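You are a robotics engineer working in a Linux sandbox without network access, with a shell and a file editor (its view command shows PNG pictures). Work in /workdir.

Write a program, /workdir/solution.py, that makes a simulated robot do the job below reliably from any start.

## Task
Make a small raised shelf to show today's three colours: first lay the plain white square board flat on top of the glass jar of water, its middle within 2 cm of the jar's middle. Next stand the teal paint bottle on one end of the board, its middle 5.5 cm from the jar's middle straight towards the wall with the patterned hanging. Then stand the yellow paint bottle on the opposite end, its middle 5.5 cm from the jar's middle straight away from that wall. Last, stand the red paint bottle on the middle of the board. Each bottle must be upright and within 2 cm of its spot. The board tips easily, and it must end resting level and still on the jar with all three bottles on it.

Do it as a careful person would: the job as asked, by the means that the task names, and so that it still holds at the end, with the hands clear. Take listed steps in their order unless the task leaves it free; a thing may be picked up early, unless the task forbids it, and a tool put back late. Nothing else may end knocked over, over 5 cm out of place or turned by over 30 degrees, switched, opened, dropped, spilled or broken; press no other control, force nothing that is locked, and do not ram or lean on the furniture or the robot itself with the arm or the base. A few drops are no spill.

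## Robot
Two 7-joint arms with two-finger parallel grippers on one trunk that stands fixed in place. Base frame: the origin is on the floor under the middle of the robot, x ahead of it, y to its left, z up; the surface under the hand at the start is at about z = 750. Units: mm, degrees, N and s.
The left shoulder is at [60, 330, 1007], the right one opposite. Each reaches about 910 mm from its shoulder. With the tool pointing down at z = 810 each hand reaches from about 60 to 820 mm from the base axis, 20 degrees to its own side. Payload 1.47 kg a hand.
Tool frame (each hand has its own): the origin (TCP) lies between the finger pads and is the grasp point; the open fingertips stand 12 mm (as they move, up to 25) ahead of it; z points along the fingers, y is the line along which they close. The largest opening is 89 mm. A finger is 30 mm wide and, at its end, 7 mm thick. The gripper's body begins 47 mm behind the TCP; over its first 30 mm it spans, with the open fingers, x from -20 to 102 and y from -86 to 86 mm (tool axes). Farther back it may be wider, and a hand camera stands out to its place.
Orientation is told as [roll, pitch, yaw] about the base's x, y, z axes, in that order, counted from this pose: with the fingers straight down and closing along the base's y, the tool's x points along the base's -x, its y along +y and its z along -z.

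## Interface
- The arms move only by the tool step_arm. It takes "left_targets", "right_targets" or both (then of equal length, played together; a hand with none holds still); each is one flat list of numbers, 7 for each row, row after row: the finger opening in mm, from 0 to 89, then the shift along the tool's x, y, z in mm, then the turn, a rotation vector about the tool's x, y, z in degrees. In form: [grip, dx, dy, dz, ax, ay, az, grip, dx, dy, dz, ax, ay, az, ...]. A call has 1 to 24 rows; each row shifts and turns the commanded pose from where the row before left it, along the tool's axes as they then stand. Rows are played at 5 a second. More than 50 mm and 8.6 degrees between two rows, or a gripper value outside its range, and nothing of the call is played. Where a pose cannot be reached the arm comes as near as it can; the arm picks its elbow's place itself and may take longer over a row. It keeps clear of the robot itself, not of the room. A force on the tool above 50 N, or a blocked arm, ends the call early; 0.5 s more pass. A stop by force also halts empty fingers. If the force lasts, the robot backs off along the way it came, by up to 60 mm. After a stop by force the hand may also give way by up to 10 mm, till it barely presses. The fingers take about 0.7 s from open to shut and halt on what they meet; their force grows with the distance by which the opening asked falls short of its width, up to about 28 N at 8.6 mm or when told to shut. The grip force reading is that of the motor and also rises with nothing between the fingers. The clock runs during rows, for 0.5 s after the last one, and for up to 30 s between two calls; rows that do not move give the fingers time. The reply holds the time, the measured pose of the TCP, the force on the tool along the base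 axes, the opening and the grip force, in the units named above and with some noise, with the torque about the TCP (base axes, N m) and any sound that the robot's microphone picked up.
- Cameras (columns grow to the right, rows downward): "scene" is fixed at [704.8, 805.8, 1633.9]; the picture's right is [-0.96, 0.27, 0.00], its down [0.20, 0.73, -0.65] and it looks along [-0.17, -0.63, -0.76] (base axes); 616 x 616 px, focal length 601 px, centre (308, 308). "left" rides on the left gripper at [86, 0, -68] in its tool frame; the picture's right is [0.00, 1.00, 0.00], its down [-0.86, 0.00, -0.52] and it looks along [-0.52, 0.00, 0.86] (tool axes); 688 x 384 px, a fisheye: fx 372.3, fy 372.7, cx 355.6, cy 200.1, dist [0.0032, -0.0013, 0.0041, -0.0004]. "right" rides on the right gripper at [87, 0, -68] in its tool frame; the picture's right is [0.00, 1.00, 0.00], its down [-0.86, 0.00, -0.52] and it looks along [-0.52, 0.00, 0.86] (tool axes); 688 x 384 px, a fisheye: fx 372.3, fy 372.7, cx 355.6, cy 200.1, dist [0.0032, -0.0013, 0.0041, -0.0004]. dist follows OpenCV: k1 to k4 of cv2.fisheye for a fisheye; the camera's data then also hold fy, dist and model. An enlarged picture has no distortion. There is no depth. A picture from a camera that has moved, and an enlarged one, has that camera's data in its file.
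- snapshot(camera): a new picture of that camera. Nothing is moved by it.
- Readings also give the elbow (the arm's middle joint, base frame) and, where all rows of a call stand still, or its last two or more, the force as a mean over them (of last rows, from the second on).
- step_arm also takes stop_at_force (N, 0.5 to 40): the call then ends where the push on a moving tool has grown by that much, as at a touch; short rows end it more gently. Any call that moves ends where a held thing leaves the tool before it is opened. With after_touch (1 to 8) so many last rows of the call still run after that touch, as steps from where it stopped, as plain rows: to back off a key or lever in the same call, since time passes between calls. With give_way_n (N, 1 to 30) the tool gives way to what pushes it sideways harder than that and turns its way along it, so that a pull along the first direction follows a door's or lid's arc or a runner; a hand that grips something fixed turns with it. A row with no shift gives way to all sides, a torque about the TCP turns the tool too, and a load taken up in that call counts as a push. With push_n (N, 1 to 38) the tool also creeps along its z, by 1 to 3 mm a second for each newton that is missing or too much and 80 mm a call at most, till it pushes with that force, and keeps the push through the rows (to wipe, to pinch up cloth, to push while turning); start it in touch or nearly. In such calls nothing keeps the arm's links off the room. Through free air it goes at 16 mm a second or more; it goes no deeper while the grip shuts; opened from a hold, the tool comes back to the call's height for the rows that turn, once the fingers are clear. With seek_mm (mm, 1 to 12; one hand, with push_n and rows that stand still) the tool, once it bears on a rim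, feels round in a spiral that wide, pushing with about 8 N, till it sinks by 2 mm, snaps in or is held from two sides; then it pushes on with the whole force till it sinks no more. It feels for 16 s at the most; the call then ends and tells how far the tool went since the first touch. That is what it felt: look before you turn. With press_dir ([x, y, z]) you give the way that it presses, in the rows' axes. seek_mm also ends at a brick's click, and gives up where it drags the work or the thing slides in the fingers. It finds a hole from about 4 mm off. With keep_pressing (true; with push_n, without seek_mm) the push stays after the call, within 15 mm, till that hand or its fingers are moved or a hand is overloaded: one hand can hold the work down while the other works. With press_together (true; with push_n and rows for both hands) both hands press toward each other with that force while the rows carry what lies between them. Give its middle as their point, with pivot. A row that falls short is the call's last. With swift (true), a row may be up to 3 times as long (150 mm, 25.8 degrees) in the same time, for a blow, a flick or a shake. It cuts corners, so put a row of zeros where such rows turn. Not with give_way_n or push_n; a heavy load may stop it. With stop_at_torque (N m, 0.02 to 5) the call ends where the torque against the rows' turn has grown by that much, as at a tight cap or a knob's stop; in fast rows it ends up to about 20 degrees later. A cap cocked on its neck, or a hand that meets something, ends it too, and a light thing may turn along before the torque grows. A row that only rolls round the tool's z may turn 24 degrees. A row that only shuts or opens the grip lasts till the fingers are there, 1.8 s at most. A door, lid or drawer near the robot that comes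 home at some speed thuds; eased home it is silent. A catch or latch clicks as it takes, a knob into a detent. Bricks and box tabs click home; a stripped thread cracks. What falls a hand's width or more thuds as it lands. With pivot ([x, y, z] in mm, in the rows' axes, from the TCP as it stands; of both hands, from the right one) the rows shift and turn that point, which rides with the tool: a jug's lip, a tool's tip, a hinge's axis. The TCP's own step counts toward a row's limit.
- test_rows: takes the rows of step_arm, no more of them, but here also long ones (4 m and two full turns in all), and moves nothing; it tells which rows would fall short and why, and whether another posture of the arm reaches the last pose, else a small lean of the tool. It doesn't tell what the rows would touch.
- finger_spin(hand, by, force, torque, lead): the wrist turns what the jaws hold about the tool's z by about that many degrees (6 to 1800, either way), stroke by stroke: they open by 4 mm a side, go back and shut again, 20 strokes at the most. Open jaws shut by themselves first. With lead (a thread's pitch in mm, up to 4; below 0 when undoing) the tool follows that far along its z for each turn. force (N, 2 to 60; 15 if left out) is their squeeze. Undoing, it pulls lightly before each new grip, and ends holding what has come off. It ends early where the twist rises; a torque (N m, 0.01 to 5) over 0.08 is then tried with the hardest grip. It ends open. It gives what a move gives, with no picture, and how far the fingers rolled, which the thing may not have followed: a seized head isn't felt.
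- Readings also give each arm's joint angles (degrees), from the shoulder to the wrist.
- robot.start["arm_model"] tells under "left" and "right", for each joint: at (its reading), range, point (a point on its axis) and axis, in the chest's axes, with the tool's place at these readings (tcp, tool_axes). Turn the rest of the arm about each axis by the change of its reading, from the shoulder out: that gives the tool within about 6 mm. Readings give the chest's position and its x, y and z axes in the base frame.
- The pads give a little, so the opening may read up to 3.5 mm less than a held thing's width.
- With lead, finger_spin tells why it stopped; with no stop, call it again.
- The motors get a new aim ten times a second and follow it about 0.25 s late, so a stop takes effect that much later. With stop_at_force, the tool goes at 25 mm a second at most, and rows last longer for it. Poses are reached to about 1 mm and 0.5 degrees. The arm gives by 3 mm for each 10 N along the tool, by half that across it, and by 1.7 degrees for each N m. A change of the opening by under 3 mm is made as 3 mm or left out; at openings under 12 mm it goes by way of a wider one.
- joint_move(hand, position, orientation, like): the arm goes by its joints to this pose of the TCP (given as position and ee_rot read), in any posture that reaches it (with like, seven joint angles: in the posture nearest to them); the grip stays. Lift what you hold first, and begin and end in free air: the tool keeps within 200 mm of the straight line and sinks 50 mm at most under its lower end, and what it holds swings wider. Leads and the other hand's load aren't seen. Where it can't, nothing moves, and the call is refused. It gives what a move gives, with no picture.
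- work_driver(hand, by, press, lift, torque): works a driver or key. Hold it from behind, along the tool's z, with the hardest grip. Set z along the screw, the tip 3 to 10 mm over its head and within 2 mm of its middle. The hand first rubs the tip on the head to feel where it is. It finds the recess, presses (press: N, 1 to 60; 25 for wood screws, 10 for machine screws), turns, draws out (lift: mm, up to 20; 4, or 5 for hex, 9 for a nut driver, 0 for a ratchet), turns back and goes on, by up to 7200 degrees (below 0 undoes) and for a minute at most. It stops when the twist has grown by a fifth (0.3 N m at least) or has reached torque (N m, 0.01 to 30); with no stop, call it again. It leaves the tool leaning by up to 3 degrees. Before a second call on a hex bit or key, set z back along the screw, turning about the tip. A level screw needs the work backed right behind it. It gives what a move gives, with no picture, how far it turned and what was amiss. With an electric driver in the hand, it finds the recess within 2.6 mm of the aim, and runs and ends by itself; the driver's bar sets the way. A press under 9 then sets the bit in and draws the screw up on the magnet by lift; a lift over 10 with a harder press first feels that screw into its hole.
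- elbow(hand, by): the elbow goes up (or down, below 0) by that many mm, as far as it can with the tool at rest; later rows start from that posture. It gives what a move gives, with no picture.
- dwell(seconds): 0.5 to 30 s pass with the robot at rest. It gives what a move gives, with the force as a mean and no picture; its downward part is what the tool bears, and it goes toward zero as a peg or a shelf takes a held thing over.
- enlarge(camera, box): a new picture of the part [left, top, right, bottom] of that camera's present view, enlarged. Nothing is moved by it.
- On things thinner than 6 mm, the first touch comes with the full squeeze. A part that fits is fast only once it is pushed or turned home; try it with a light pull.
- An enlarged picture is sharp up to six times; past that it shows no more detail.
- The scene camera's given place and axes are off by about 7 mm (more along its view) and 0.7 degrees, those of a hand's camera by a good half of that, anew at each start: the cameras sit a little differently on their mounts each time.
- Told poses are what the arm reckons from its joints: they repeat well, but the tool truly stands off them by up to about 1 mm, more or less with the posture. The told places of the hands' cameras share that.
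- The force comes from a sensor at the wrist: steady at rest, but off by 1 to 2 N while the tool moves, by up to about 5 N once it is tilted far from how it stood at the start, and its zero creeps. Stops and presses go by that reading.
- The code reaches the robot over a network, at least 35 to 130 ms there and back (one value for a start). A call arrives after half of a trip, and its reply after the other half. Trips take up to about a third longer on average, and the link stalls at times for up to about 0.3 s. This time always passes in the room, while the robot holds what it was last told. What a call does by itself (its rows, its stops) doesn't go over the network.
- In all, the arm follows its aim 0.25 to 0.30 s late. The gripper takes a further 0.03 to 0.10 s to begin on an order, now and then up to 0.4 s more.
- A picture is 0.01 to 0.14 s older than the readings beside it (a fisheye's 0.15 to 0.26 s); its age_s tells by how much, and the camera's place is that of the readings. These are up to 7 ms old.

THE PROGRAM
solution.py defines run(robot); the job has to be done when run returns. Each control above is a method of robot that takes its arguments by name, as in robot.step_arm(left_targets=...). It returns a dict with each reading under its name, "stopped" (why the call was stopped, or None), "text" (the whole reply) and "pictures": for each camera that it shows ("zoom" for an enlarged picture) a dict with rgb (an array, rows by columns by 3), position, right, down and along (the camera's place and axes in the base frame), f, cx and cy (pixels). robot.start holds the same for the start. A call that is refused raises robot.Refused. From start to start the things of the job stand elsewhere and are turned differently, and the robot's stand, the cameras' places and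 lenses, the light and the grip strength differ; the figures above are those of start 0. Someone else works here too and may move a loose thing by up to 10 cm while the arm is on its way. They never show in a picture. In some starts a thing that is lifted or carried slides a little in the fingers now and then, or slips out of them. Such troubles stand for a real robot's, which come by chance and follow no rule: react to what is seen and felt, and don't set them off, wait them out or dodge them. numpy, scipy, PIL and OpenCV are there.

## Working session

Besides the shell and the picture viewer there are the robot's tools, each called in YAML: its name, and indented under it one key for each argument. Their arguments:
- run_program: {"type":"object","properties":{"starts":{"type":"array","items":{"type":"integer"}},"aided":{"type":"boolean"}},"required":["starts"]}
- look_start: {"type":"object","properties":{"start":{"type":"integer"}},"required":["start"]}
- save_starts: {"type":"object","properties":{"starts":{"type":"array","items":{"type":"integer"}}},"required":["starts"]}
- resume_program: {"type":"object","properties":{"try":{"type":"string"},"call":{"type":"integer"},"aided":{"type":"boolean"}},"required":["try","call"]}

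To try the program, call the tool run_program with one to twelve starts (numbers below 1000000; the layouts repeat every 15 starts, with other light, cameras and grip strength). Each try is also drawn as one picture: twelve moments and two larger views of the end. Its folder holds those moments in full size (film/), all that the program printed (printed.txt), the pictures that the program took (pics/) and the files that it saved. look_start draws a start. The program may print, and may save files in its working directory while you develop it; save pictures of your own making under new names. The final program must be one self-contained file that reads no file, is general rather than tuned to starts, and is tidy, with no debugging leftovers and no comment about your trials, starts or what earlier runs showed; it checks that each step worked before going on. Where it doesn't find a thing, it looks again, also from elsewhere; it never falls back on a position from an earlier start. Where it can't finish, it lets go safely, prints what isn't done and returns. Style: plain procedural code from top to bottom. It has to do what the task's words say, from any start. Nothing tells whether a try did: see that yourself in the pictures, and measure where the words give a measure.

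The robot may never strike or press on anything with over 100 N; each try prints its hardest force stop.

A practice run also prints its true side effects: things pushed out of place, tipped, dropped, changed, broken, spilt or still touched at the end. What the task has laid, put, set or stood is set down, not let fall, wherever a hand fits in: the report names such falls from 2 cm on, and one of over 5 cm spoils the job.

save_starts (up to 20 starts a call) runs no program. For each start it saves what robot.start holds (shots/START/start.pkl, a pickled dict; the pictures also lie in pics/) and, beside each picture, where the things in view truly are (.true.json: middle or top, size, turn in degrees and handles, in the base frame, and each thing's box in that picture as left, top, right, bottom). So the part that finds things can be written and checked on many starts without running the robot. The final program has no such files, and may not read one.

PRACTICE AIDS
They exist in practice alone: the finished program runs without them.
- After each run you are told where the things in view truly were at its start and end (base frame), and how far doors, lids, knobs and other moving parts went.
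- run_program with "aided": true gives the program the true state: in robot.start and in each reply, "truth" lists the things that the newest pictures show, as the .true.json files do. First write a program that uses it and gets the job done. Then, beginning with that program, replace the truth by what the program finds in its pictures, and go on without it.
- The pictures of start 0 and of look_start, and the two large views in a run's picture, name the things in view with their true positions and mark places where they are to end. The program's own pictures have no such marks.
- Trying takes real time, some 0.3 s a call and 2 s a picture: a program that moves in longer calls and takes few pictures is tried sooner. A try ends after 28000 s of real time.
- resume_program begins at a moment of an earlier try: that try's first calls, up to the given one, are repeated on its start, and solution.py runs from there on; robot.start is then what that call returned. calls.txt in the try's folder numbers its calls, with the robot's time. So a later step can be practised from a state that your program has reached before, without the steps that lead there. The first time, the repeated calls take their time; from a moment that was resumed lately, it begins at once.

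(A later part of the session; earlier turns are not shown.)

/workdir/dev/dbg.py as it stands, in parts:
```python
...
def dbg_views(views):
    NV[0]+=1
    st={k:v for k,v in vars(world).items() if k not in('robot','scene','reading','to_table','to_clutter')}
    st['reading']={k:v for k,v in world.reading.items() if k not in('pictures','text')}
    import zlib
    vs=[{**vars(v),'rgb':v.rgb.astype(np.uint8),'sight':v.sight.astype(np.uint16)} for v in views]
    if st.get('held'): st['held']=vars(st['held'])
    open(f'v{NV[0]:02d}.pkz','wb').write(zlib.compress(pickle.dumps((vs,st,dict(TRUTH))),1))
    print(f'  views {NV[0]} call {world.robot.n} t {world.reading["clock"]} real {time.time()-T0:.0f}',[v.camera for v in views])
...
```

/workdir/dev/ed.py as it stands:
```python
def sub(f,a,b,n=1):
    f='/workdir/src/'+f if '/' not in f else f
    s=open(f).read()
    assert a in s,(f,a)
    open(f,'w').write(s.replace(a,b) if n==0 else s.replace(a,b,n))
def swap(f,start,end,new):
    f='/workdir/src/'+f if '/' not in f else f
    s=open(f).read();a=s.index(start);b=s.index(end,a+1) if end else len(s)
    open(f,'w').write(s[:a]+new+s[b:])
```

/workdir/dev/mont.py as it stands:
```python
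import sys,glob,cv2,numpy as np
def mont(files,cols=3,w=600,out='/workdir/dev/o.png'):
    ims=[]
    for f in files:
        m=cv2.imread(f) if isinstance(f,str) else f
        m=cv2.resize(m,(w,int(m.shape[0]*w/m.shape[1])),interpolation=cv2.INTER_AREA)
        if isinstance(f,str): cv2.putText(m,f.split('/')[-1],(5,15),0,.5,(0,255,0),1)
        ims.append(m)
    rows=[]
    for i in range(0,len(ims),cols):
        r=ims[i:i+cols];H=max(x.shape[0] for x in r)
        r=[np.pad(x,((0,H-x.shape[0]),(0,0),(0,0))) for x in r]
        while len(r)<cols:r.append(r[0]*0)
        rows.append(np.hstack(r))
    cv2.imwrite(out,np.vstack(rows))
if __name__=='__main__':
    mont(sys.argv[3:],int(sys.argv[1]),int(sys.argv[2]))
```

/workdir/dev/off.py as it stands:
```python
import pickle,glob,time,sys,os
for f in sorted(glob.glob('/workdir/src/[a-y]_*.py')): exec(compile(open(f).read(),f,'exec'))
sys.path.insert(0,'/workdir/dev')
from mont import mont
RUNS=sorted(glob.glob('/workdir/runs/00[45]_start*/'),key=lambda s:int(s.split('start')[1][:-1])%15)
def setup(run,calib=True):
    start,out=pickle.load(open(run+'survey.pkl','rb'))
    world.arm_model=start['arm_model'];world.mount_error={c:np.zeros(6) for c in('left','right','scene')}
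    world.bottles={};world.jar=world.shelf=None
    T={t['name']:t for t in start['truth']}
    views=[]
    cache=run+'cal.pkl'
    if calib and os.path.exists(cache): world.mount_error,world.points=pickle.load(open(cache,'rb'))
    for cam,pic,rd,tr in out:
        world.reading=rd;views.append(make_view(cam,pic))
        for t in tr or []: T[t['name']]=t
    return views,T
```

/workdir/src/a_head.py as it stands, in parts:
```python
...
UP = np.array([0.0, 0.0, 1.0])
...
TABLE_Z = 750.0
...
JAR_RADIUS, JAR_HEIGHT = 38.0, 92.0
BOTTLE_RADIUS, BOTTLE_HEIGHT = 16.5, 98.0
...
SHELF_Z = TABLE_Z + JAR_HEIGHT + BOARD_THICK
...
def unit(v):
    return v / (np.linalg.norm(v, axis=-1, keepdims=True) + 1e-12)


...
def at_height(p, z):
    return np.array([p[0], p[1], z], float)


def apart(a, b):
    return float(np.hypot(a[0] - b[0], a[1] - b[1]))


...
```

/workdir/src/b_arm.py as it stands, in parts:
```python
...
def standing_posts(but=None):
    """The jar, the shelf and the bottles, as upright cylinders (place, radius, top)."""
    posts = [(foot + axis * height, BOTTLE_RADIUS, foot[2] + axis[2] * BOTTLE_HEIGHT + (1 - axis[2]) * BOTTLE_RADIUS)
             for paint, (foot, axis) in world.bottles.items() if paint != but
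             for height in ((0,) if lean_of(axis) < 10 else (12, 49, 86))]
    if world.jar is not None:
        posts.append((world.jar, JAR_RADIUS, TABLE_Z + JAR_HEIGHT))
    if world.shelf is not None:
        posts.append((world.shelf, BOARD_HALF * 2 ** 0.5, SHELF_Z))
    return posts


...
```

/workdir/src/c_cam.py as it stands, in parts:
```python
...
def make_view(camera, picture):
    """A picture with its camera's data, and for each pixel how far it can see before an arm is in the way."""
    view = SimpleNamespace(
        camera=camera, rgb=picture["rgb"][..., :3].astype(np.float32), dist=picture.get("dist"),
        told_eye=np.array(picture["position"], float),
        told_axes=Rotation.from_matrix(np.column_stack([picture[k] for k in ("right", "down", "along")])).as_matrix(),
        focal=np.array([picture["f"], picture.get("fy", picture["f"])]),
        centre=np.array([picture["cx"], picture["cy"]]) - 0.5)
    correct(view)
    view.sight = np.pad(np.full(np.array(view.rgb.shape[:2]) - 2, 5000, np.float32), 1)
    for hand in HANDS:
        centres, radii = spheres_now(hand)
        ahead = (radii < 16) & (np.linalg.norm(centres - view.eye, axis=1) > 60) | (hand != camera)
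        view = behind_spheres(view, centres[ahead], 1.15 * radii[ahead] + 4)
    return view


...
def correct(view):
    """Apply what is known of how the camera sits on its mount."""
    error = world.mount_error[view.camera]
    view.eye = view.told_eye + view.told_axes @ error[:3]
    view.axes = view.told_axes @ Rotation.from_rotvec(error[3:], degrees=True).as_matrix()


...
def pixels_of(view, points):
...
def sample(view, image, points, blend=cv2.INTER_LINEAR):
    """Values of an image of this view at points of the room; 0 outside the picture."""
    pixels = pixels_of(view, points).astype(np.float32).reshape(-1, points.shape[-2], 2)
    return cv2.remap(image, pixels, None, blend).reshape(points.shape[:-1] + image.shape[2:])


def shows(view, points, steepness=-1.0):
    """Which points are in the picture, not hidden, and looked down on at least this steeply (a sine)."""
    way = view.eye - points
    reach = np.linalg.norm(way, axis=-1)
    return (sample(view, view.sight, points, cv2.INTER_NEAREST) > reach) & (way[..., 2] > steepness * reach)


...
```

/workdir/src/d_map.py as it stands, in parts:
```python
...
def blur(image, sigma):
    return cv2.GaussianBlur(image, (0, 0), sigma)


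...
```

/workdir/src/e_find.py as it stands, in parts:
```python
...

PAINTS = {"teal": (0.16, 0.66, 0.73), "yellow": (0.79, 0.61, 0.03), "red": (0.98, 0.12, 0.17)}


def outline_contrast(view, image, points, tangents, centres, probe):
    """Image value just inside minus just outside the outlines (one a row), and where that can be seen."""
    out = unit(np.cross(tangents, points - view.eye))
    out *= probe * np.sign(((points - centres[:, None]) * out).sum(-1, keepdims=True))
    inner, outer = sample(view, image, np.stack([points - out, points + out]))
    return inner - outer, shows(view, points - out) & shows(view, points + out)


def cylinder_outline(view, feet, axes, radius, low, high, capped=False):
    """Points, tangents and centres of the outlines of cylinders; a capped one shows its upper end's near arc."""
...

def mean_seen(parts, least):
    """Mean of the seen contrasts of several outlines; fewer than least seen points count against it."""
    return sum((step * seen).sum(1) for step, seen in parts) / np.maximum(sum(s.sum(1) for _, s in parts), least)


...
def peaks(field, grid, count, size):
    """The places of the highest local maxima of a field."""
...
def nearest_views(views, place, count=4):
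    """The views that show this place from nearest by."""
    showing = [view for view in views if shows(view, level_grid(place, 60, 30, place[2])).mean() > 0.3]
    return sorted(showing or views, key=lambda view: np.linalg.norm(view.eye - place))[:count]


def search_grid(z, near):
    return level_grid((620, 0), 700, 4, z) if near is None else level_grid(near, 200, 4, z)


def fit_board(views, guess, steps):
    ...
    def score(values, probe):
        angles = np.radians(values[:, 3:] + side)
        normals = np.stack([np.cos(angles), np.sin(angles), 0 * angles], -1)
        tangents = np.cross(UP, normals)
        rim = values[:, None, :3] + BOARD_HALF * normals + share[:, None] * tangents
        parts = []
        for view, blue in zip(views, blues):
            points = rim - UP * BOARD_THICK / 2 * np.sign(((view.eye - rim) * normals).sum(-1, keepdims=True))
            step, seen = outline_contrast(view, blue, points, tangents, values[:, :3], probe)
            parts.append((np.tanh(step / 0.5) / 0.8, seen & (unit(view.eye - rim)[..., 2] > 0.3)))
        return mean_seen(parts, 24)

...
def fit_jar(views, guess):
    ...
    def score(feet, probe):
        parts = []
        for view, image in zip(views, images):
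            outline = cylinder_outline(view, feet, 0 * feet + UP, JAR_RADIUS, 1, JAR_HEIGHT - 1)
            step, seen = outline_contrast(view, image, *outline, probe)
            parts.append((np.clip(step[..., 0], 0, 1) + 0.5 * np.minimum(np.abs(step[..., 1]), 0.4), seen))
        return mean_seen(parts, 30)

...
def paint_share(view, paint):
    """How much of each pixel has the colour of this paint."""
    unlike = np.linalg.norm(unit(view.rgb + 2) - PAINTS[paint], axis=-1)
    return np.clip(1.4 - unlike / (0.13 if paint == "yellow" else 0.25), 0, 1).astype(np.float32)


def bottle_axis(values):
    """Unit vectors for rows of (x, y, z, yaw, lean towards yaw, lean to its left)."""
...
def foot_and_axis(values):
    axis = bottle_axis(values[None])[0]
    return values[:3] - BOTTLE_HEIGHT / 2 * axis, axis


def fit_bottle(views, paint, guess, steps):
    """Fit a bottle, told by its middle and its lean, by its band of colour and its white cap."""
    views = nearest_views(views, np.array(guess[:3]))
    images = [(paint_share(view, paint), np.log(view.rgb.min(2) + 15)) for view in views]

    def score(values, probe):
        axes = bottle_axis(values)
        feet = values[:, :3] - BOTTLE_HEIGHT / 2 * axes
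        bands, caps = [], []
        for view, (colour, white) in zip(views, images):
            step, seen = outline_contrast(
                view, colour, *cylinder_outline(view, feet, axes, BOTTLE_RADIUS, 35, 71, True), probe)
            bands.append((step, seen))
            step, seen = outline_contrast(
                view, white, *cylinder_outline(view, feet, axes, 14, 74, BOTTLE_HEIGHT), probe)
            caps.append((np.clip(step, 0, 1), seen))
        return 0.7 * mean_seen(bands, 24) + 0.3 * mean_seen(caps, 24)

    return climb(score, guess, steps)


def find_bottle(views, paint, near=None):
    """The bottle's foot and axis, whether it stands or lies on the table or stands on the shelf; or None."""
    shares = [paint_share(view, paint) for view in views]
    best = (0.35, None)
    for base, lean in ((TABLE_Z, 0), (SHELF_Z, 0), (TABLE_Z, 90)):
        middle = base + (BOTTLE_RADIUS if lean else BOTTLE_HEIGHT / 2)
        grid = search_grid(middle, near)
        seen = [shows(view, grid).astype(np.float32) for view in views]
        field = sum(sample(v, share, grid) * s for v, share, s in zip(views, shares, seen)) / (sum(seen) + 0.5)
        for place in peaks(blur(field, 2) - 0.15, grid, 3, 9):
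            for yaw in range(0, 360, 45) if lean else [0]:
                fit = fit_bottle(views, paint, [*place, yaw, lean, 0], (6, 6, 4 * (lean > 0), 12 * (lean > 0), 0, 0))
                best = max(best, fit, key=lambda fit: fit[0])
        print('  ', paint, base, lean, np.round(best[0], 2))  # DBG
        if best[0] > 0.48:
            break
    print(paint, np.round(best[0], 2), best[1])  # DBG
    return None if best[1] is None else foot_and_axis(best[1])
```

run_program:
  starts: [1,8]
  aided: true

```text
start 1: the program crashed; ended at 163 s after 88 calls; force stops 0; side effects: none; picture: runs/007_start1/film.png
truly, at the start (base frame, mm): practice canvas board middle [798.0, 200.0, 752.0], turned -167.0 degrees; rinse jar middle [638.0, 103.0, 796.0], turned -135.0 degrees; teal paint bottle middle [819.0, -294.0, 793.0], turned 143.0 degrees; yellow paint bottle middle [798.0, -361.0, 793.0], turned -178.0 degrees; red paint bottle middle [723.0, -288.0, 793.0], turned 111.0 degrees; red paint flip lid middle [724.0, -288.0, 845.0], turned to -0.0 degrees (shut 0.0, open 150.0); red paint bottle cap middle [723.0, -288.0, 832.0], turned 111.0 degrees; rose window painting middle [627.0, -388.0, 758.0], turned -138.0 degrees; orange-tipped pen middle [690.0, -278.0, 755.0], turned 119.0 degrees; yellow paint flip lid middle [797.0, -361.0, 845.0], turned to -0.0 degrees (shut 0.0, open 150.0); orange-tipped pen cap middle [719.0, -326.0, 755.0], turned 119.0 degrees; yellow paint bottle cap middle [798.0, -361.0, 832.0], turned -178.0 degrees; teal paint flip lid middle [819.0, -294.0, 845.0], turned to -0.0 degrees (shut 0.0, open 150.0); teal paint bottle cap middle [819.0, -294.0, 832.0], turned 143.0 degrees; butterfly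 painting middle [767.0, -134.0, 758.0], turned -135.0 degrees; short dotting tool middle [744.0, -490.0, 754.0], turned -17.0 degrees
truly, at the end (base frame, mm): practice canvas board middle [638.0, 102.0, 844.0], turned -168.0 degrees; rinse jar middle [638.0, 103.0, 796.0], turned -135.0 degrees; teal paint bottle middle [819.0, -294.0, 793.0], turned 143.0 degrees; yellow paint bottle middle [798.0, -361.0, 793.0], turned -178.0 degrees; red paint bottle middle [723.0, -288.0, 793.0], turned 111.0 degrees; rubber stamp middle [474.0, -658.0, 913.0], turned -125.0 degrees; mount-board title card middle [371.0, -725.0, 881.0], turned -139.0 degrees; ink pad lid middle [463.0, -788.0, 894.0], turned to -0.0 degrees (shut 0.0, open 175.0); rose window painting middle [627.0, -388.0, 758.0], turned -138.0 degrees; ink pad middle [463.0, -788.0, 886.0], turned -135.0 degrees
truly, parts that move: red paint flip lid turns from 0 (shut) to 150 (open) degrees: -0 at the start, -0 to -0 on the way, -0 at the end; yellow paint flip lid turns from 0 (shut) to 150 (open) degrees: -0 at the start, -0 to -0 on the way, -0 at the end; teal paint flip lid turns from 0 (shut) to 150 (open) degrees: -0 at the start, -0 to -0 on the way, -0 at the end; ink pad lid turns from 0 (shut) to 175 (open) degrees: -0 at the start, -0 to -0 on the way, -0 at the end; tool drawer slides from 0 (shut) to 300 (open) mm: 0 at the start, 0 to 0 on the way, 0 at the end; wheel head turns from 0 (shut) to 360 (open) degrees: -0 at the start, -0 to -0 on the way, -0 at the end
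Traceback (most recent call last):
  File "solution.py", line 1493, in run
    place_board() if step == "board" else place_bottle(step)
                                          ~~~~~~~~~~~~^^^^^^
  File "solution.py", line 1447, in place_bottle
    plan = plan_move(paint, spot)
  File "solution.py", line 1352, in plan_move
    routes = set_routes(route[-1], foot + route[-1][0] - route[-2][0], axis, spot, paint)
  File "solution.py", line 1330, in set_routes
    if np.linalg.norm((line - place)[:, :2], axis=1).min() < radius + 50]
                       ~~~~~^~~~~~~
ValueError: operands could not be broadcast together with shapes (40,3) (4,)

start 8: the program crashed; ended at 167 s after 90 calls; force stops 0; side effects: none; picture: runs/007_start8/film.png
truly, at the start (base frame, mm): practice canvas board middle [323.0, 304.0, 752.0], turned 5.0 degrees; rinse jar middle [521.0, -10.0, 796.0], turned -90.0 degrees; teal paint bottle middle [837.0, -329.0, 793.0], turned -172.0 degrees; yellow paint bottle middle [869.0, -392.0, 793.0], turned -133.0 degrees; red paint bottle middle [765.0, -393.0, 793.0], turned 156.0 degrees; wheel head middle [635.0, 320.0, 789.0], turned to -0.0 degrees (shut 0.0, open 360.0); banding wheel middle [635.0, 320.0, 765.0], turned -90.0 degrees; butterfly painting middle [687.0, -253.0, 758.0], turned -90.0 degrees; red paint flip lid middle [765.0, -392.0, 845.0], turned to -0.0 degrees (shut 0.0, open 150.0); red paint bottle cap middle [765.0, -393.0, 832.0], turned 156.0 degrees; orange-tipped pen middle [735.0, -409.0, 755.0], turned 164.0 degrees; teal paint flip lid middle [837.0, -329.0, 845.0], turned to -0.0 degrees (shut 0.0, open 150.0); teal paint bottle cap middle [837.0, -329.0, 832.0], turned -172.0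 degrees; black-tipped pen cap middle [756.0, 348.0, 755.0], turned 84.0 degrees; sponge middle [810.0, 270.0, 766.0]; orange-tipped pen cap middle [789.0, -423.0, 755.0], turned 164.0 degrees
truly, at the end (base frame, mm): practice canvas board middle [525.0, -11.0, 844.0], turned 26.0 degrees; rinse jar middle [521.0, -10.0, 796.0], turned -90.0 degrees; teal paint bottle middle [837.0, -329.0, 793.0], turned -172.0 degrees; yellow paint bottle middle [869.0, -392.0, 793.0], turned -133.0 degrees; red paint bottle middle [765.0, -393.0, 793.0], turned 156.0 degrees; half-done ring painting middle [430.0, 510.0, 752.0], turned -90.0 degrees; wheel head middle [635.0, 320.0, 789.0], turned to -0.0 degrees (shut 0.0, open 360.0); banding wheel middle [635.0, 320.0, 765.0], turned -90.0 degrees
truly, parts that move: wheel head turns from 0 (shut) to 360 (open) degrees: -0 at the start, -0 to -0 on the way, -0 at the end; red paint flip lid turns from 0 (shut) to 150 (open) degrees: -0 at the start, -0 to -0 on the way, -0 at the end; teal paint flip lid turns from 0 (shut) to 150 (open) degrees: -0 at the start, -0 to -0 on the way, -0 at the end; yellow paint flip lid turns from 0 (shut) to 150 (open) degrees: -0 at the start, -0 to -0 on the way, -0 at the end; gesso pump slides from 0 (shut) to 13 (open) mm: -0 at the start, -0 to -0 on the way, -0 at the end
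Traceback (most recent call last):
  File "solution.py", line 1493, in run
    place_board() if step == "board" else place_bottle(step)
                                          ~~~~~~~~~~~~^^^^^^
  File "solution.py", line 1447, in place_bottle
    plan = plan_move(paint, spot)
  File "solution.py", line 1352, in plan_move
    routes = set_routes(route[-1], foot + route[-1][0] - route[-2][0], axis, spot, paint)
  File "solution.py", line 1330, in set_routes
    if np.linalg.norm((line - place)[:, :2], axis=1).min() < radius + 50]
                       ~~~~~^~~~~~~
ValueError: operands could not be broadcast together with shapes (40,3) (4,)
```

```bash
cd /workdir && sed -i 's/posts.append((world.shelf, /posts.append((world.shelf[:3], /' src/b_arm.py && cat runs/007_start1/log.txt | grep -v '^   plan' | tail -n +16 | cut -c1-200; cat > dev/t9.py <<'E'
exec(open('/workdir/dev/off.py').read())
np.set_printoptions(precision=2,suppress=True,linewidth=200)
ims=[]
for i in (12,0,5,9):
    views,T=setup(RUNS[i]);views=views[1:]
    c=np.array(T['teal paint bottle']['centre'],float)
    for v in nearest_views(views,c,4):
        p=pixels_of(v,c+[-20,-25,0]).astype(int)
        im=np.pad(v.rgb,((60,60),(60,60),(0,0)))[p[1]:p[1]+120,p[0]:p[0]+120].astype(np.uint8)
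        sh=np.dstack([np.pad(paint_share(v,k),60)[p[1]:p[1]+120,p[0]:p[0]+120] for k in ('red','yellow','teal')])
        if im.shape[:2]!=(120,120): continue
        im=cv2.resize(np.hstack([im,(255*sh).astype(np.uint8)]),None,fx=4,fy=4,interpolation=cv2.INTER_NEAREST)
        for k in PAINTS:
            f=at_height(T[k+' paint bottle']['centre'],750)
            for a in ((BOTTLE_RADIUS,35,71,True),(14,74,98)):
                for q in pixels_of(v,cylinder_outline(v,f[None],UP[None],*a)[0][0]):
                    cv2.circle(im,tuple(((q-p+60+.5)*4).astype(int).tolist()),1,(0,255,0),-1)
        ims.append(im[...,::-1].copy())
mont(ims[:2]+ims[4:6]+ims[8:10]+ims[12:14],2,960)
E
OMP_NUM_THREADS=1 python3 dev/t9.py
```

```text
jar [0.97, 0.52, 0.38, 0.33]
   teal 750.0 0 0.42
   teal 846.0 0 0.42
   teal 750.0 90 0.42
teal 0.42 [ 819.6 -295.6  799.     0.     0.     0. ]
   yellow 750.0 0 0.54
yellow 0.54 [ 798.6 -362.6  799.     0.     0.     0. ]
   red 750.0 0 0.58
red 0.58 [ 723.  -287.6  799.     0.     0.     0. ]
   err board [1.2 0.  0. ] 0 t0 jar [1. 0.] t [ 0.6 -1.6  0. ] y [ 0.6 -1.6  0. ] r [0.  0.4 0. ]
== board 54.6
pinches []
slide paths 35 pinches [((5.5), 'left', ([ 35., 210.])), ((5.5), 'left', ([ 35., 210.])), ((5.5), 'left', ([ 35., 241.]))]
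slide [213. 241.] [131. 259.] [ 35. 210.] 0 1.437422491119269
enter left 20 1.78 [ 17.  43. -14.  74.  29.  40. -38.] tries 0 1
  views 1 call 50 t 90.1 real 105 ['scene', 'left']
board 1.11 [798.  199.2 752.   13.2]
jar [1.1, 0.46, 0.39, 0.34]
   err board [ 0.  -0.8  0. ] 0 t0 jar [ 0.5 -1. ] t [ 0.6 -1.6  0. ] y [ 0.6 -1.6  0. ] r [0.  0.4 0. ]
  felt -0.0 [0.1, 0.0, 1.0]
slid None [2.0, -0.8, 4.0]
enter left 8 1.12 [ 10. -22.  -1. 147.  11.  17. -57.] tries 0 1
   truth board [798.0, 200.0, 752.0] -> [651.0, 302.0, 752.0] tilt 0 call 59
  views 2 call 60 t 112.3 real 117 ['scene', 'left']
board 1.15 [651.7 302.1 752.   12. ]
jar [1.11, 0.24, 0.15, 0.11]
   err board [0.7 0.1 0. ] -1 t0 jar [ 1.4 -1. ] t [ 0.6 -1.6  0. ] y [ 0.6 -1.6  0. ] r [0.  0.4 0. ]
== board 115.3
pinches [((3.7), 'left'), ((3.7), 'left'), ((4.3), 'left'), ((4.4), 'left')]
enter left 0 0 [-34.  27.  -4. 132.  97.  89. -69.] tries 0 1
  views 3 call 67 t 122.5 real 125 ['scene', 'left']
board 1.13 [651.7 302.1 752.   12.8]
jar [0.96, 0.33, 0.31, 0.27]
   err board [0.7 0.1 0. ] -0 t0 jar [ 1.5 -0.9] t [ 0.6 -1.6  0. ] y [ 0.6 -1.6  0. ] r [0.  0.4 0. ]
enter right 5 1.41 [  28.    0.   16.  123.  -20.   33. -140.] tries 0 1
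   truth board [651.0, 302.0, 752.0] -> [640.0, 102.0, 875.0] tilt 0 call 75
  views 4 call 77 t 144.1 real 138 ['scene', 'left', 'right']
held board 0.92 [ 0.6  0.6  0.  -0.5]
jar [1.0, 0.57, 0.26, 0.22]
   err board [0.2 0.4 0.2] -0 t0 jar [ 0.9 -0.9] t [ 0.6 -1.6  0. ] y [ 0.6 -1.6  0. ] r [0.  0.4 0. ]
  felt 0.2 [0.5, -1.2, 1.2]
   truth board [640.0, 102.0, 875.0] -> [638.0, 102.0, 844.0] tilt 0 call 84
  views 5 call 86 t 156.2 real 147 ['scene', 'left', 'right']
shelf 0.95 [ 0.  -0.6 -0.3  0.5]
   err board [ 0.9 -0.2  0. ] 0 t0 jar [ 0.9 -0.9] t [ 0.6 -1.6  0. ] y [ 0.6 -1.6  0. ] r [0.  0.4 0. ]
== teal 162.5
```

View /workdir/dev/o.png

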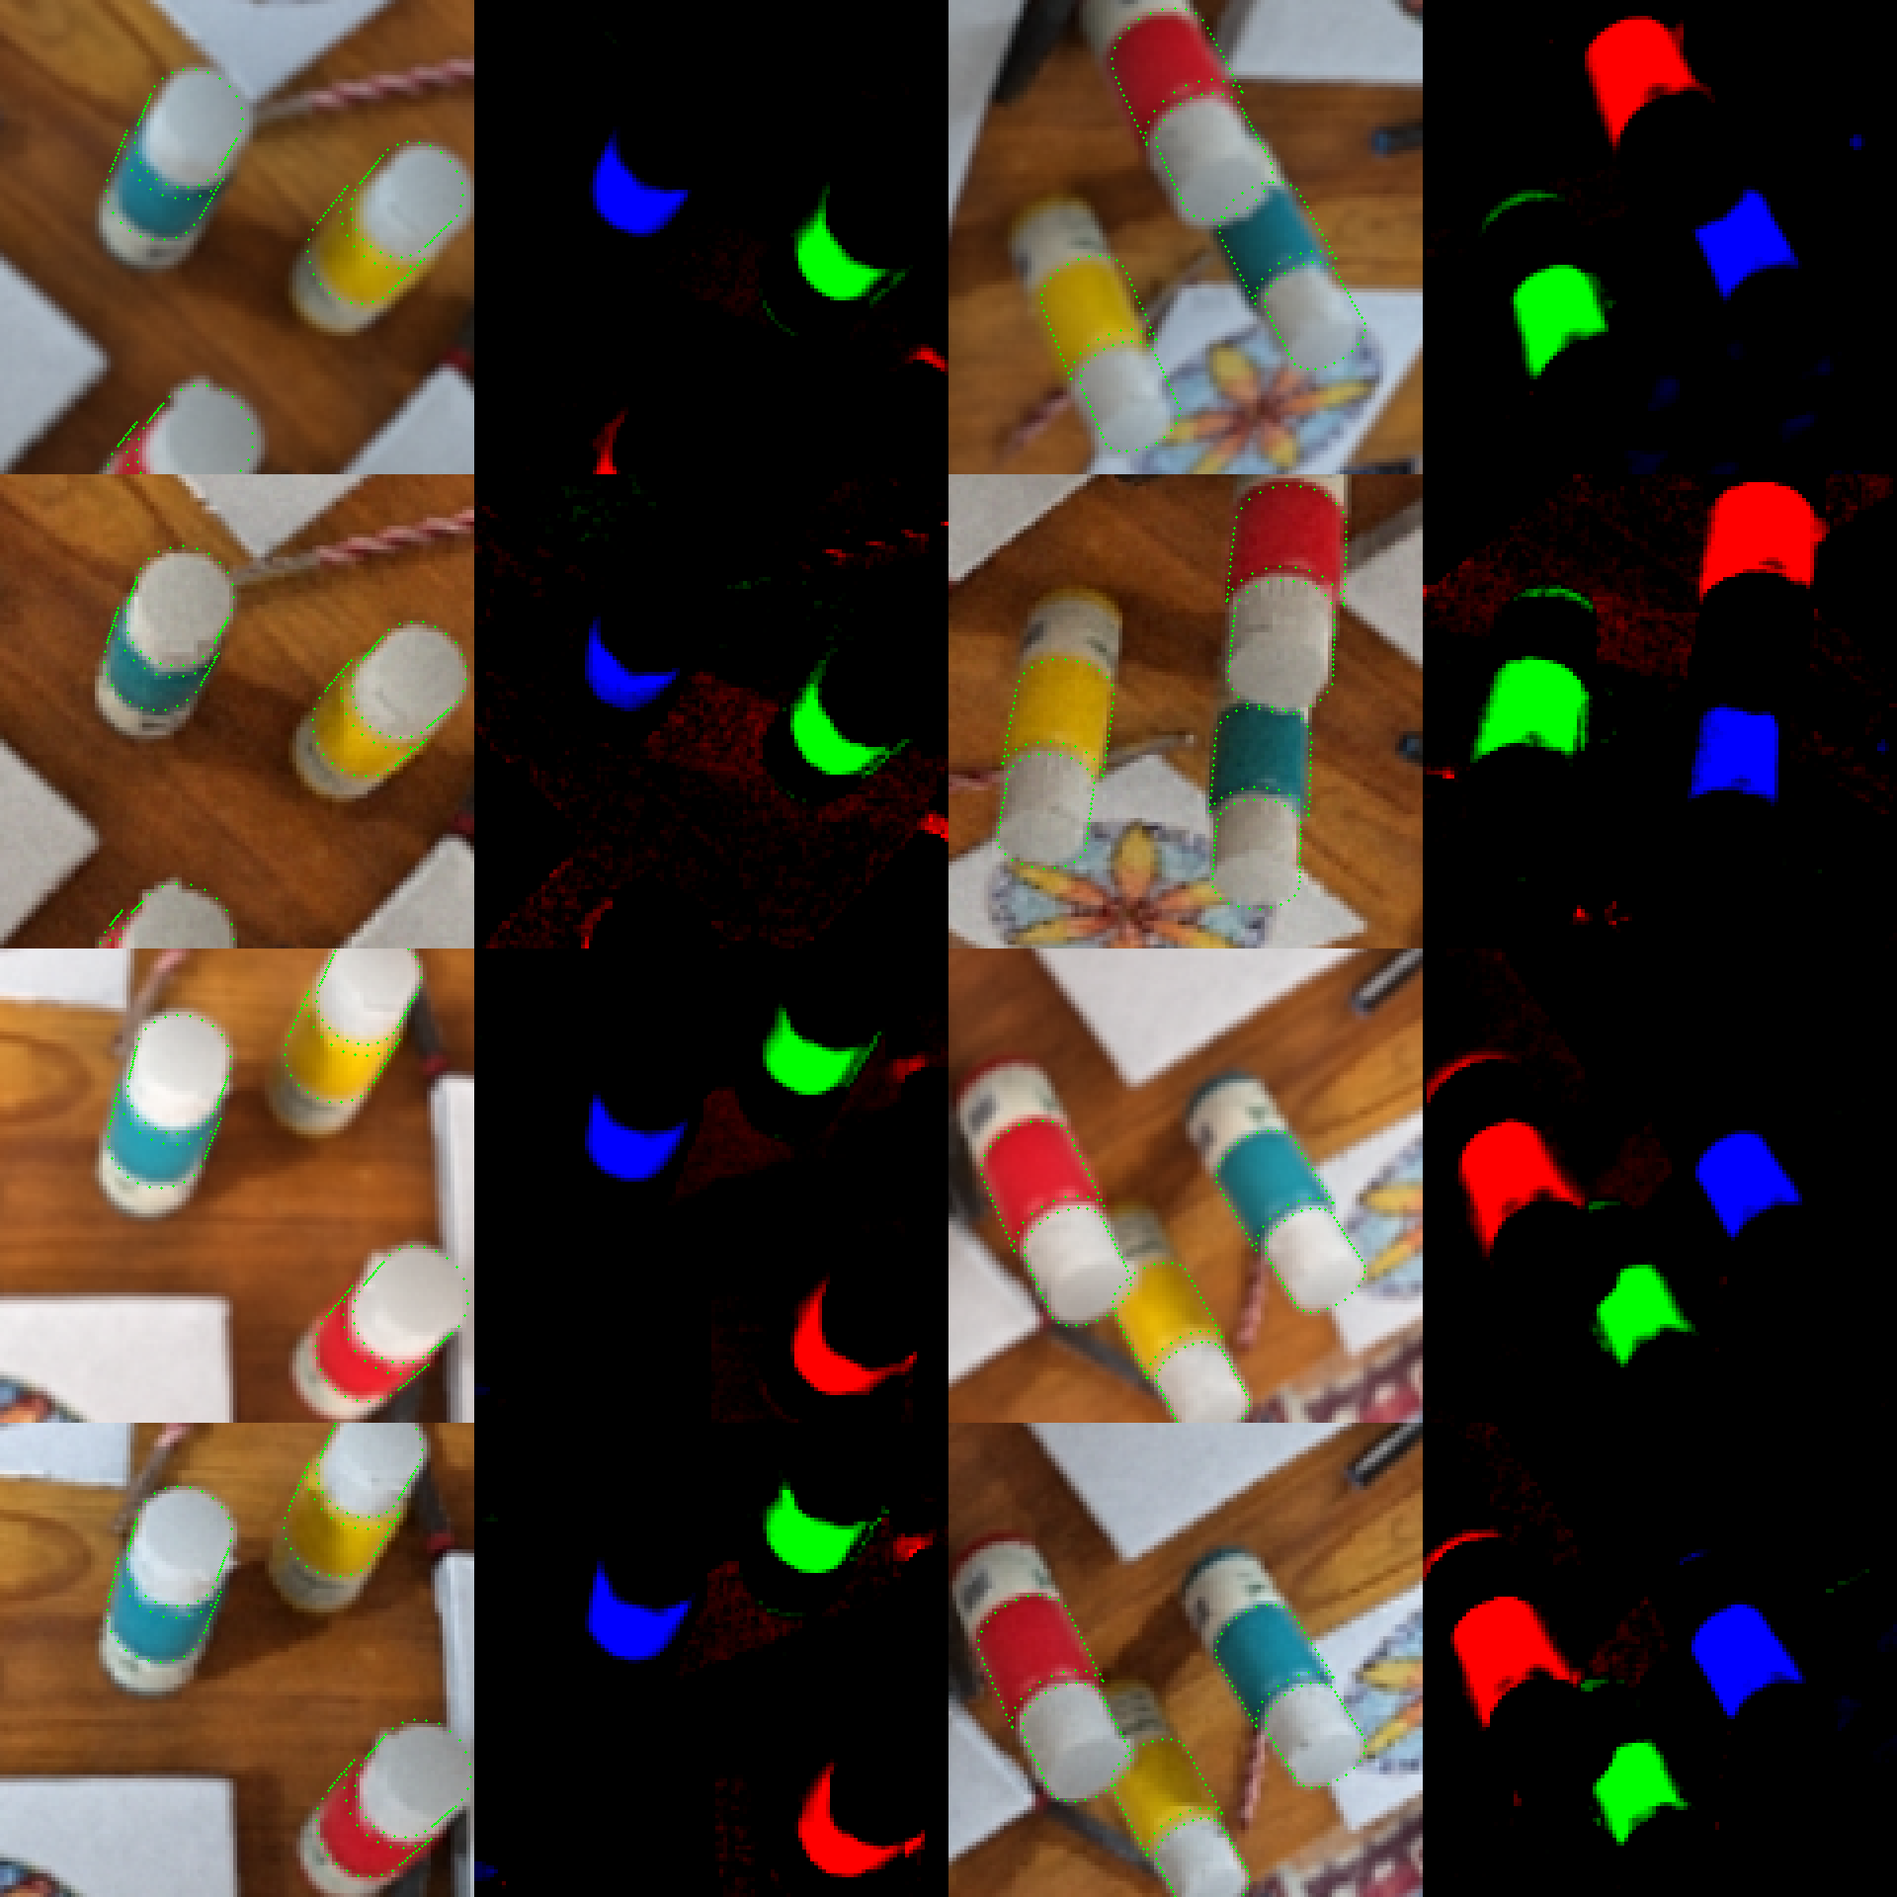

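```bash
cd /workdir && python3 - <<'E'
exec(open('/workdir/dev/ed.py').read())
f='e_find.py'
swap(f,'def outline_contrast','def mean_seen','''def outline_contrast(view, image, points, tangents, outward, probe):
    """Image value just inside minus just outside the outlines (one a row), and where that can be seen."""
    out = unit(np.cross(tangents, points - view.eye))
    out *= probe * np.sign((outward * out).sum(-1, keepdims=True))
    inner, outer = sample(view, image, np.stack([points - out, points + out]))
    return inner - outer, shows(view, points - out) & shows(view, points + out)


def cylinder_outline(view, feet, axes, radius, low, high, solid):
    """Points, tangents and outward directions of the outlines of solid cylinders or of bands around them."""
    way = view.eye - feet
    level = (way * axes).sum(-1, keepdims=True)
    facing = way - level * axes
    limit = np.arccos(np.minimum(radius / (np.linalg.norm(facing, axis=-1, keepdims=True) + 1e-6), 1))
    facing = unit(facing + 1e-6)[:, None]
    sideways = np.cross(axes[:, None], facing)
    share = np.linspace(-0.9, 0.9, 12)
    near, far = limit * share, np.pi + (np.pi - limit) * share
    angles = np.hstack([np.where(solid & (level < low), far, near), np.where(solid & (level > high), far, near),
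                        limit + 0 * share, -limit + 0 * share])[..., None]
    heights = np.r_[np.full(12, low), np.full(12, high), np.tile((low + high + share * (high - low)) / 2, 2)]
    radial = np.cos(angles) * facing + np.sin(angles) * sideways
    tangents = np.cos(angles) * sideways - np.sin(angles) * facing
    tangents[:, 24:] = axes[:, None]
    ends = np.repeat([-1, 1, 0, 0], 12)[:, None]
    outward = axes[:, None] * ends + radial * (solid | (ends == 0))
    return feet[:, None] + axes[:, None] * heights[:, None] + radius * radial, tangents, outward


''')
sub(f,'outline_contrast(view, blue, points, tangents, values[:, :3], probe)','outline_contrast(view, blue, points, tangents, normals + points - rim, probe)')
sub(f,'1, JAR_HEIGHT - 1)','1, JAR_HEIGHT - 1, True)')
sub(f,'''PAINTS = {"teal": (0.16, 0.66, 0.73), "yellow": (0.79, 0.61, 0.03), "red": (0.98, 0.12, 0.17)}''','''PAINTS = {"teal": ((0.16, 0.66, 0.73), 0.31), "yellow": ((0.79, 0.61, 0.03), 0.13), "red": ((0.98, 0.12, 0.17), 0.24)}''')
sub(f,'''    unlike = np.linalg.norm(unit(view.rgb + 2) - PAINTS[paint], axis=-1)
    return np.clip(1.4 - unlike / (0.13 if paint == "yellow" else 0.25), 0, 1).astype(np.float32)''','''    colour, spread = PAINTS[paint]
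    return np.clip(1.4 - np.linalg.norm(unit(view.rgb + 2) - colour, axis=-1) / spread, 0, 1).astype(np.float32)''')
sub(f,'BOTTLE_RADIUS, 35, 71, True)','BOTTLE_RADIUS, 35, 72, False)')
sub(f,'14, 74, BOTTLE_HEIGHT)','14, 74, BOTTLE_HEIGHT, True)')
sub(f,'0.7 * mean_seen(bands, 24) + 0.3 * mean_seen(caps, 24)','mean_seen(bands, 24) * (0.6 + 0.4 * mean_seen(caps, 24))')
sub(f,'''        print('  ', paint, base, lean, np.round(best[0], 2))  # DBG
        if best[0] > 0.48:
''','''        if best[0] > 0.6:
''')
E
cat > dev/t10.py <<'E'
exec(open('/workdir/dev/off.py').read())
np.set_printoptions(precision=1,suppress=True,linewidth=200)
import builtins
L=[]
def print(*a): L.append(a)
_fb=fit_bottle
F=[]
def fit_bottle(*a):
    r=_fb(*a);F.append(r);return r
for run in RUNS[int(sys.argv[1])::2]:
    views,T=setup(run);t=time.time();s=run[-8:]
    for c in PAINTS:
        F.clear();f=find_bottle(views[1:],c);tr=at_height(T[c+' paint bottle']['centre'],750)
        other=max([r[0] for r in F if apart(r[1],tr)>25 or abs(r[1][2]-799)>10]+[0])
        s+=f" {c[0]} {L[-1][1]}/{other:.2f} {(f[0]-tr)[:2]}" if f is not None else f' no{c} {max(r[0] for r in F):.2f}'
    builtins.print(s,round(time.time()-t))
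E
(OMP_NUM_THREADS=1 python3 dev/t10.py 0 > /tmp/a.txt 2>&1 &  OMP_NUM_THREADS=1 python3 dev/t10.py 1 > /tmp/b.txt 2>&1; wait); cat /tmp/a.txt /tmp/b.txt
```

```text
_start0/ t 0.42/0.22 [ 0.1 -1.2] y 0.52/0.28 [-0.1 -0.1] r 0.49/0.23 [ 0.1 -0.5] 33
start17/ t 0.44/0.22 [ 2.9 -1.9] y 0.57/0.20 [ 3. -1.] r 0.57/0.21 [ 2.6 -0.5] 28
start19/ t 0.44/0.23 [ 1.  -1.9] y 0.5/0.24 [ 1.1 -1.7] r 0.56/0.18 [ 0.6 -0.6] 27
start21/ t 0.4/0.24 [ 4.4 -3.5] y 0.47/0.23 [ 4.6 -3. ] r 0.5/0.21 [ 5.  -1.9] 27
start23/ t 0.67/0.06 [ 1.6 -2.6] noyellow 0.33 r 0.56/0.20 [ 1.6 -2. ] 14
start25/ t 0.6/0.07 [ 1.9 -0.5] y 0.45/0.22 [ 0.9 -1.5] r 0.52/0.21 [ 1.  -1.1] 22
start27/ noteal 0.34 noyellow 0.35 r 0.36/0.21 [ 1.5 -2.1] 28
start16/ t 0.53/0.23 [ 3.  -0.4] y 0.51/0.22 [ 1.9 -0.4] r 0.51/0.19 [3.  0.1] 30
start18/ t 0.48/0.23 [ 0.9 -2.5] y 0.5/0.22 [-0.9 -1.6] r 0.48/0.18 [ 0.5 -0.5] 21
start20/ t 0.63/0.05 [ 1.6 -0.1] y 0.43/0.18 [ 1.5 -1.2] r 0.57/0.22 [ 1.  -0.1] 20
start22/ t 0.47/0.22 [ 1.1 -0.6] y 0.59/0.23 [1.  0.5] r 0.56/0.21 [1. 1.] 29
start24/ t 0.67/0.06 [ 1.  -1.1] y 0.48/0.19 [ 1.5 -0.6] r 0.63/0.14 [ 0.1 -1. ] 7
start26/ t 0.49/0.24 [ 3.9 -1. ] y 0.53/0.23 [ 3.1 -1.4] r 0.57/0.23 [ 3.  -0.6] 29
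start14/ t 0.55/0.24 [ 2.  -2.1] y 0.51/0.20 [-0.6 -2.1] r 0.5/0.23 [ 2.6 -1.5] 28
```

```bash
cd /workdir && python3 - <<'E'
exec(open('/workdir/dev/ed.py').read())
f='e_find.py'
swap(f,'def find_bottle',None,'''def find_bottle(views, paint, near=None):
    """The bottle's foot and axis, whether it stands or lies on the table or stands on the shelf; or None."""
    shares = [paint_share(view, paint) for view in views]
    score, best = 0, None
    for base, lean in ((TABLE_Z, 0), (SHELF_Z, 0), (TABLE_Z, 90)):
        grid = search_grid(base + (BOTTLE_RADIUS if lean else BOTTLE_HEIGHT / 2), near)
        seen = [shows(view, grid).astype(np.float32) for view in views]
        field = sum(sample(v, share, grid) * s for v, share, s in zip(views, shares, seen)) / (sum(seen) + 0.5)
        for place, yaw in product(peaks(blur(field, 2) - 0.15, grid, 3, 9), range(0, 360, 45) if lean else [0]):
            fit = fit_bottle(views, paint, [*place, yaw, lean, 0], (6, 6, 0, 12 * (lean > 0), 0, 0))
            score, best = max((score, best), fit, key=lambda fit: fit[0])
        if score > 0.45 and base == SHELF_Z:
            break
    if best is not None and best[4]:
        score, best = fit_bottle(views, paint, best, (4, 4, 5, 6, 5, 0))
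    print(paint, np.round(score, 2), best)  # DBG
    return foot_and_axis(best) if score > 0.28 else None


''')
sub(f,'''    """How much of each pixel has the colour of this paint."""
    colour, spread = PAINTS[paint]
    return np.clip(1.4 - np.linalg.norm(unit(view.rgb + 2) - colour, axis=-1) / spread, 0, 1).astype(np.float32)''','''    """How much of each pixel has the colour of this paint."""
    if paint not in view.shares:
        colour, spread = PAINTS[paint]
        unlike = np.linalg.norm(unit(view.rgb + 2) - colour, axis=-1)
        view.shares[paint] = np.clip(1.4 - unlike / spread, 0, 1).astype(np.float32)
    return view.shares[paint]''')
sub(f,'np.log(view.rgb.min(2) + 15))','np.log(view.rgb[..., 2] + 15))')
sub(f,'images = [(paint_share(view, paint), np.log(view.rgb[..., 2] + 15)) for view in views]','images = [(paint_share(view, paint), view.whiteness) for view in views]')
sub('c_cam.py','''    correct(view)
    view.sight''','''    view.whiteness, view.shares = np.log(view.rgb.min(2) + 15), {}
    correct(view)
    view.sight''')
sub('/workdir/dev/dbg.py',"{**vars(v),'rgb'","{**vars(v),'shares':{},'whiteness':None,'rgb'")
E
./build.sh
```

```text
1557 solution.py
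```

run_program:
  starts: [1,8,0]
  aided: true

```text
start 1: the program ran to its end; ended at 204 s after 106 calls; force stops 0; side effects: board blank tipped; paint teal lid is still touched; picture: runs/008_start1/film.png
truly, at the start (base frame, mm): practice canvas board middle [798.0, 200.0, 752.0], turned -167.0 degrees; rinse jar middle [638.0, 103.0, 796.0], turned -135.0 degrees; teal paint bottle middle [819.0, -294.0, 793.0], turned 143.0 degrees; yellow paint bottle middle [798.0, -361.0, 793.0], turned -178.0 degrees; red paint bottle middle [723.0, -288.0, 793.0], turned 111.0 degrees; red paint flip lid middle [724.0, -288.0, 845.0], turned to -0.0 degrees (shut 0.0, open 150.0); red paint bottle cap middle [723.0, -288.0, 832.0], turned 111.0 degrees; rose window painting middle [627.0, -388.0, 758.0], turned -138.0 degrees; orange-tipped pen middle [690.0, -278.0, 755.0], turned 119.0 degrees; yellow paint flip lid middle [797.0, -361.0, 845.0], turned to -0.0 degrees (shut 0.0, open 150.0); orange-tipped pen cap middle [719.0, -326.0, 755.0], turned 119.0 degrees; yellow paint bottle cap middle [798.0, -361.0, 832.0], turned -178.0 degrees; teal paint flip lid middle [819.0, -294.0, 845.0], turned to -0.0 degrees (shut 0.0, open 150.0); teal paint bottle cap middle [819.0, -294.0, 832.0], turned 143.0 degrees; butterfly painting middle [767.0, -134.0, 758.0], turned -135.0 degrees; short dotting tool middle [744.0, -490.0, 754.0], turned -17.0 degrees
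truly, at the end (base frame, mm): practice canvas board middle [560.0, 151.0, 798.0], turned -121.0 degrees; rinse jar middle [638.0, 103.0, 796.0], turned -135.0 degrees; teal paint bottle middle [674.0, 66.0, 878.0], turned -123.0 degrees; yellow paint bottle middle [798.0, -361.0, 793.0], turned -178.0 degrees; red paint bottle middle [723.0, -288.0, 793.0], turned 111.0 degrees; teal paint flip lid middle [670.0, 63.0, 930.0], turned to 0.1 degrees (shut 0.0, open 150.0); teal paint bottle cap middle [671.0, 64.0, 917.0], turned -123.0 degrees; butterfly painting middle [767.0, -134.0, 758.0], turned -135.0 degrees; long dotting tool middle [904.0, -70.0, 764.0], turned -128.0 degrees; red paint flip lid middle [724.0, -288.0, 845.0], turned to -0.0 degrees (shut 0.0, open 150.0); red paint bottle cap middle [723.0, -288.0, 832.0], turned 111.0 degrees; blue-tipped pen middle [893.0, -177.0, 755.0], turned 60.0 degrees; orange-tipped pen middle [690.0, -278.0, 755.0], turned 119.0 degrees; blue-tipped pen cap middle [865.0, -224.0, 755.0], turned 60.0 degrees; flower palette middle [999.0, -141.0, 756.0], turned -124.0 degrees
truly, parts that move: red paint flip lid turns from 0 (shut) to 150 (open) degrees: -0 at the start, -0 to -0 on the way, -0 at the end; yellow paint flip lid turns from 0 (shut) to 150 (open) degrees: -0 at the start, -0 to -0 on the way, -0 at the end; teal paint flip lid turns from 0 (shut) to 150 (open) degrees: -0 at the start, -0 to 0.1 on the way, 0.1 at the end; ink pad lid turns from 0 (shut) to 175 (open) degrees: -0 at the start, -0 to -0 on the way, -0 at the end; tool drawer slides from 0 (shut) to 300 (open) mm: 0 at the start, 0 to 0 on the way, 0 at the end; wheel head turns from 0 (shut) to 360 (open) degrees: -0 at the start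, -0 to -0 on the way, -0 at the end
Trying again: the teal bottle did not come to stand.
Giving up: the teal bottle did not come to stand.
Not done: teal, yellow, red.

start 8: the program ran to its end; ended at 374 s after 195 calls; force stops 0; side effects: none; picture: runs/008_start8/film.png
truly, at the start (base frame, mm): practice canvas board middle [323.0, 304.0, 752.0], turned 5.0 degrees; rinse jar middle [521.0, -10.0, 796.0], turned -90.0 degrees; teal paint bottle middle [837.0, -329.0, 793.0], turned -172.0 degrees; yellow paint bottle middle [869.0, -392.0, 793.0], turned -133.0 degrees; red paint bottle middle [765.0, -393.0, 793.0], turned 156.0 degrees; wheel head middle [635.0, 320.0, 789.0], turned to -0.0 degrees (shut 0.0, open 360.0); banding wheel middle [635.0, 320.0, 765.0], turned -90.0 degrees; butterfly painting middle [687.0, -253.0, 758.0], turned -90.0 degrees; red paint flip lid middle [765.0, -392.0, 845.0], turned to -0.0 degrees (shut 0.0, open 150.0); red paint bottle cap middle [765.0, -393.0, 832.0], turned 156.0 degrees; orange-tipped pen middle [735.0, -409.0, 755.0], turned 164.0 degrees; teal paint flip lid middle [837.0, -329.0, 845.0], turned to -0.0 degrees (shut 0.0, open 150.0); teal paint bottle cap middle [837.0, -329.0, 832.0], turned -172.0 degrees; black-tipped pen cap middle [756.0, 348.0, 755.0], turned 84.0 degrees; sponge middle [810.0, 270.0, 766.0]; orange-tipped pen cap middle [789.0, -423.0, 755.0], turned 164.0 degrees
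truly, at the end (base frame, mm): practice canvas board middle [522.0, -10.0, 844.0], turned 6.0 degrees; rinse jar middle [521.0, -10.0, 796.0], turned -90.0 degrees; teal paint bottle middle [570.0, -9.0, 889.0], turned -178.0 degrees; yellow paint bottle middle [469.0, -11.0, 889.0], turned -180.0 degrees; red paint bottle middle [521.0, -11.0, 889.0], turned -146.0 degrees; half-done ring painting middle [430.0, 510.0, 752.0], turned -90.0 degrees; wheel head middle [635.0, 320.0, 789.0], turned to -0.0 degrees (shut 0.0, open 360.0); banding wheel middle [635.0, 320.0, 765.0], turned -90.0 degrees
truly, parts that move: wheel head turns from 0 (shut) to 360 (open) degrees: -0 at the start, -0 to -0 on the way, -0 at the end; red paint flip lid turns from 0 (shut) to 150 (open) degrees: -0 at the start, -0 to 1.2 on the way, 0 at the end; teal paint flip lid turns from 0 (shut) to 150 (open) degrees: -0 at the start, -0 to -0 on the way, -0 at the end; yellow paint flip lid turns from 0 (shut) to 150 (open) degrees: -0 at the start, -0 to -0 on the way, -0 at the end; gesso pump slides from 0 (shut) to 13 (open) mm: -0 at the start, -0 to -0 on the way, -0 at the end
The shelf stands.

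start 0: the program ran to its end; ended at 328 s after 177 calls; force stops 0; side effects: none; picture: runs/008_start0/film.png
truly, at the start (base frame, mm): practice canvas board middle [873.0, 203.0, 752.0], turned -141.0 degrees; rinse jar middle [802.0, 31.0, 796.0], turned -135.0 degrees; teal paint bottle middle [784.0, -330.0, 793.0], turned 143.0 degrees; yellow paint bottle middle [762.0, -397.0, 793.0], turned -178.0 degrees; red paint bottle middle [688.0, -324.0, 793.0], turned 111.0 degrees; red paint flip lid middle [688.0, -323.0, 845.0], turned to -0.0 degrees (shut 0.0, open 150.0); red paint bottle cap middle [688.0, -324.0, 832.0], turned 111.0 degrees; rose window painting middle [591.0, -424.0, 758.0], turned -138.0 degrees; orange-tipped pen middle [655.0, -314.0, 755.0], turned 119.0 degrees; yellow paint flip lid middle [762.0, -396.0, 845.0], turned to -0.0 degrees (shut 0.0, open 150.0); orange-tipped pen cap middle [683.0, -361.0, 755.0], turned 119.0 degrees; teal paint flip lid middle [784.0, -329.0, 845.0], turned to -0.0 degrees (shut 0.0, open 150.0); yellow paint bottle cap middle [762.0, -397.0, 832.0], turned -178.0 degrees; teal paint bottle cap middle [784.0, -330.0, 832.0], turned 143.0 degrees; butterfly painting middle [732.0, -170.0, 758.0], turned -135.0 degrees; short dotting tool middle [709.0, -526.0, 754.0], turned -17.0 degrees
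truly, at the end (base frame, mm): practice canvas board middle [800.0, 29.0, 844.0], turned -162.0 degrees; rinse jar middle [802.0, 31.0, 796.0], turned -135.0 degrees; teal paint bottle middle [838.0, -4.0, 889.0], turned -148.0 degrees; yellow paint bottle middle [761.0, 71.0, 889.0], turned 122.0 degrees; red paint bottle middle [801.0, 33.0, 889.0], turned 141.0 degrees; rubber stamp middle [439.0, -693.0, 913.0], turned -125.0 degrees; mount-board title card middle [336.0, -760.0, 881.0], turned -139.0 degrees; rose window painting middle [591.0, -424.0, 758.0], turned -138.0 degrees
truly, parts that move: red paint flip lid turns from 0 (shut) to 150 (open) degrees: -0 at the start, -0 to 0.1 on the way, -0 at the end; yellow paint flip lid turns from 0 (shut) to 150 (open) degrees: -0 at the start, -0 to 0.2 on the way, -0 at the end; teal paint flip lid turns from 0 (shut) to 150 (open) degrees: -0 at the start, -0 to -0 on the way, -0 at the end; tool drawer slides from 0 (shut) to 300 (open) mm: 0 at the start, 0 to 0 on the way, 0 at the end; wheel head turns from 0 (shut) to 360 (open) degrees: -0 at the start, -0 to -0 on the way, -0 at the end
The shelf stands.
```

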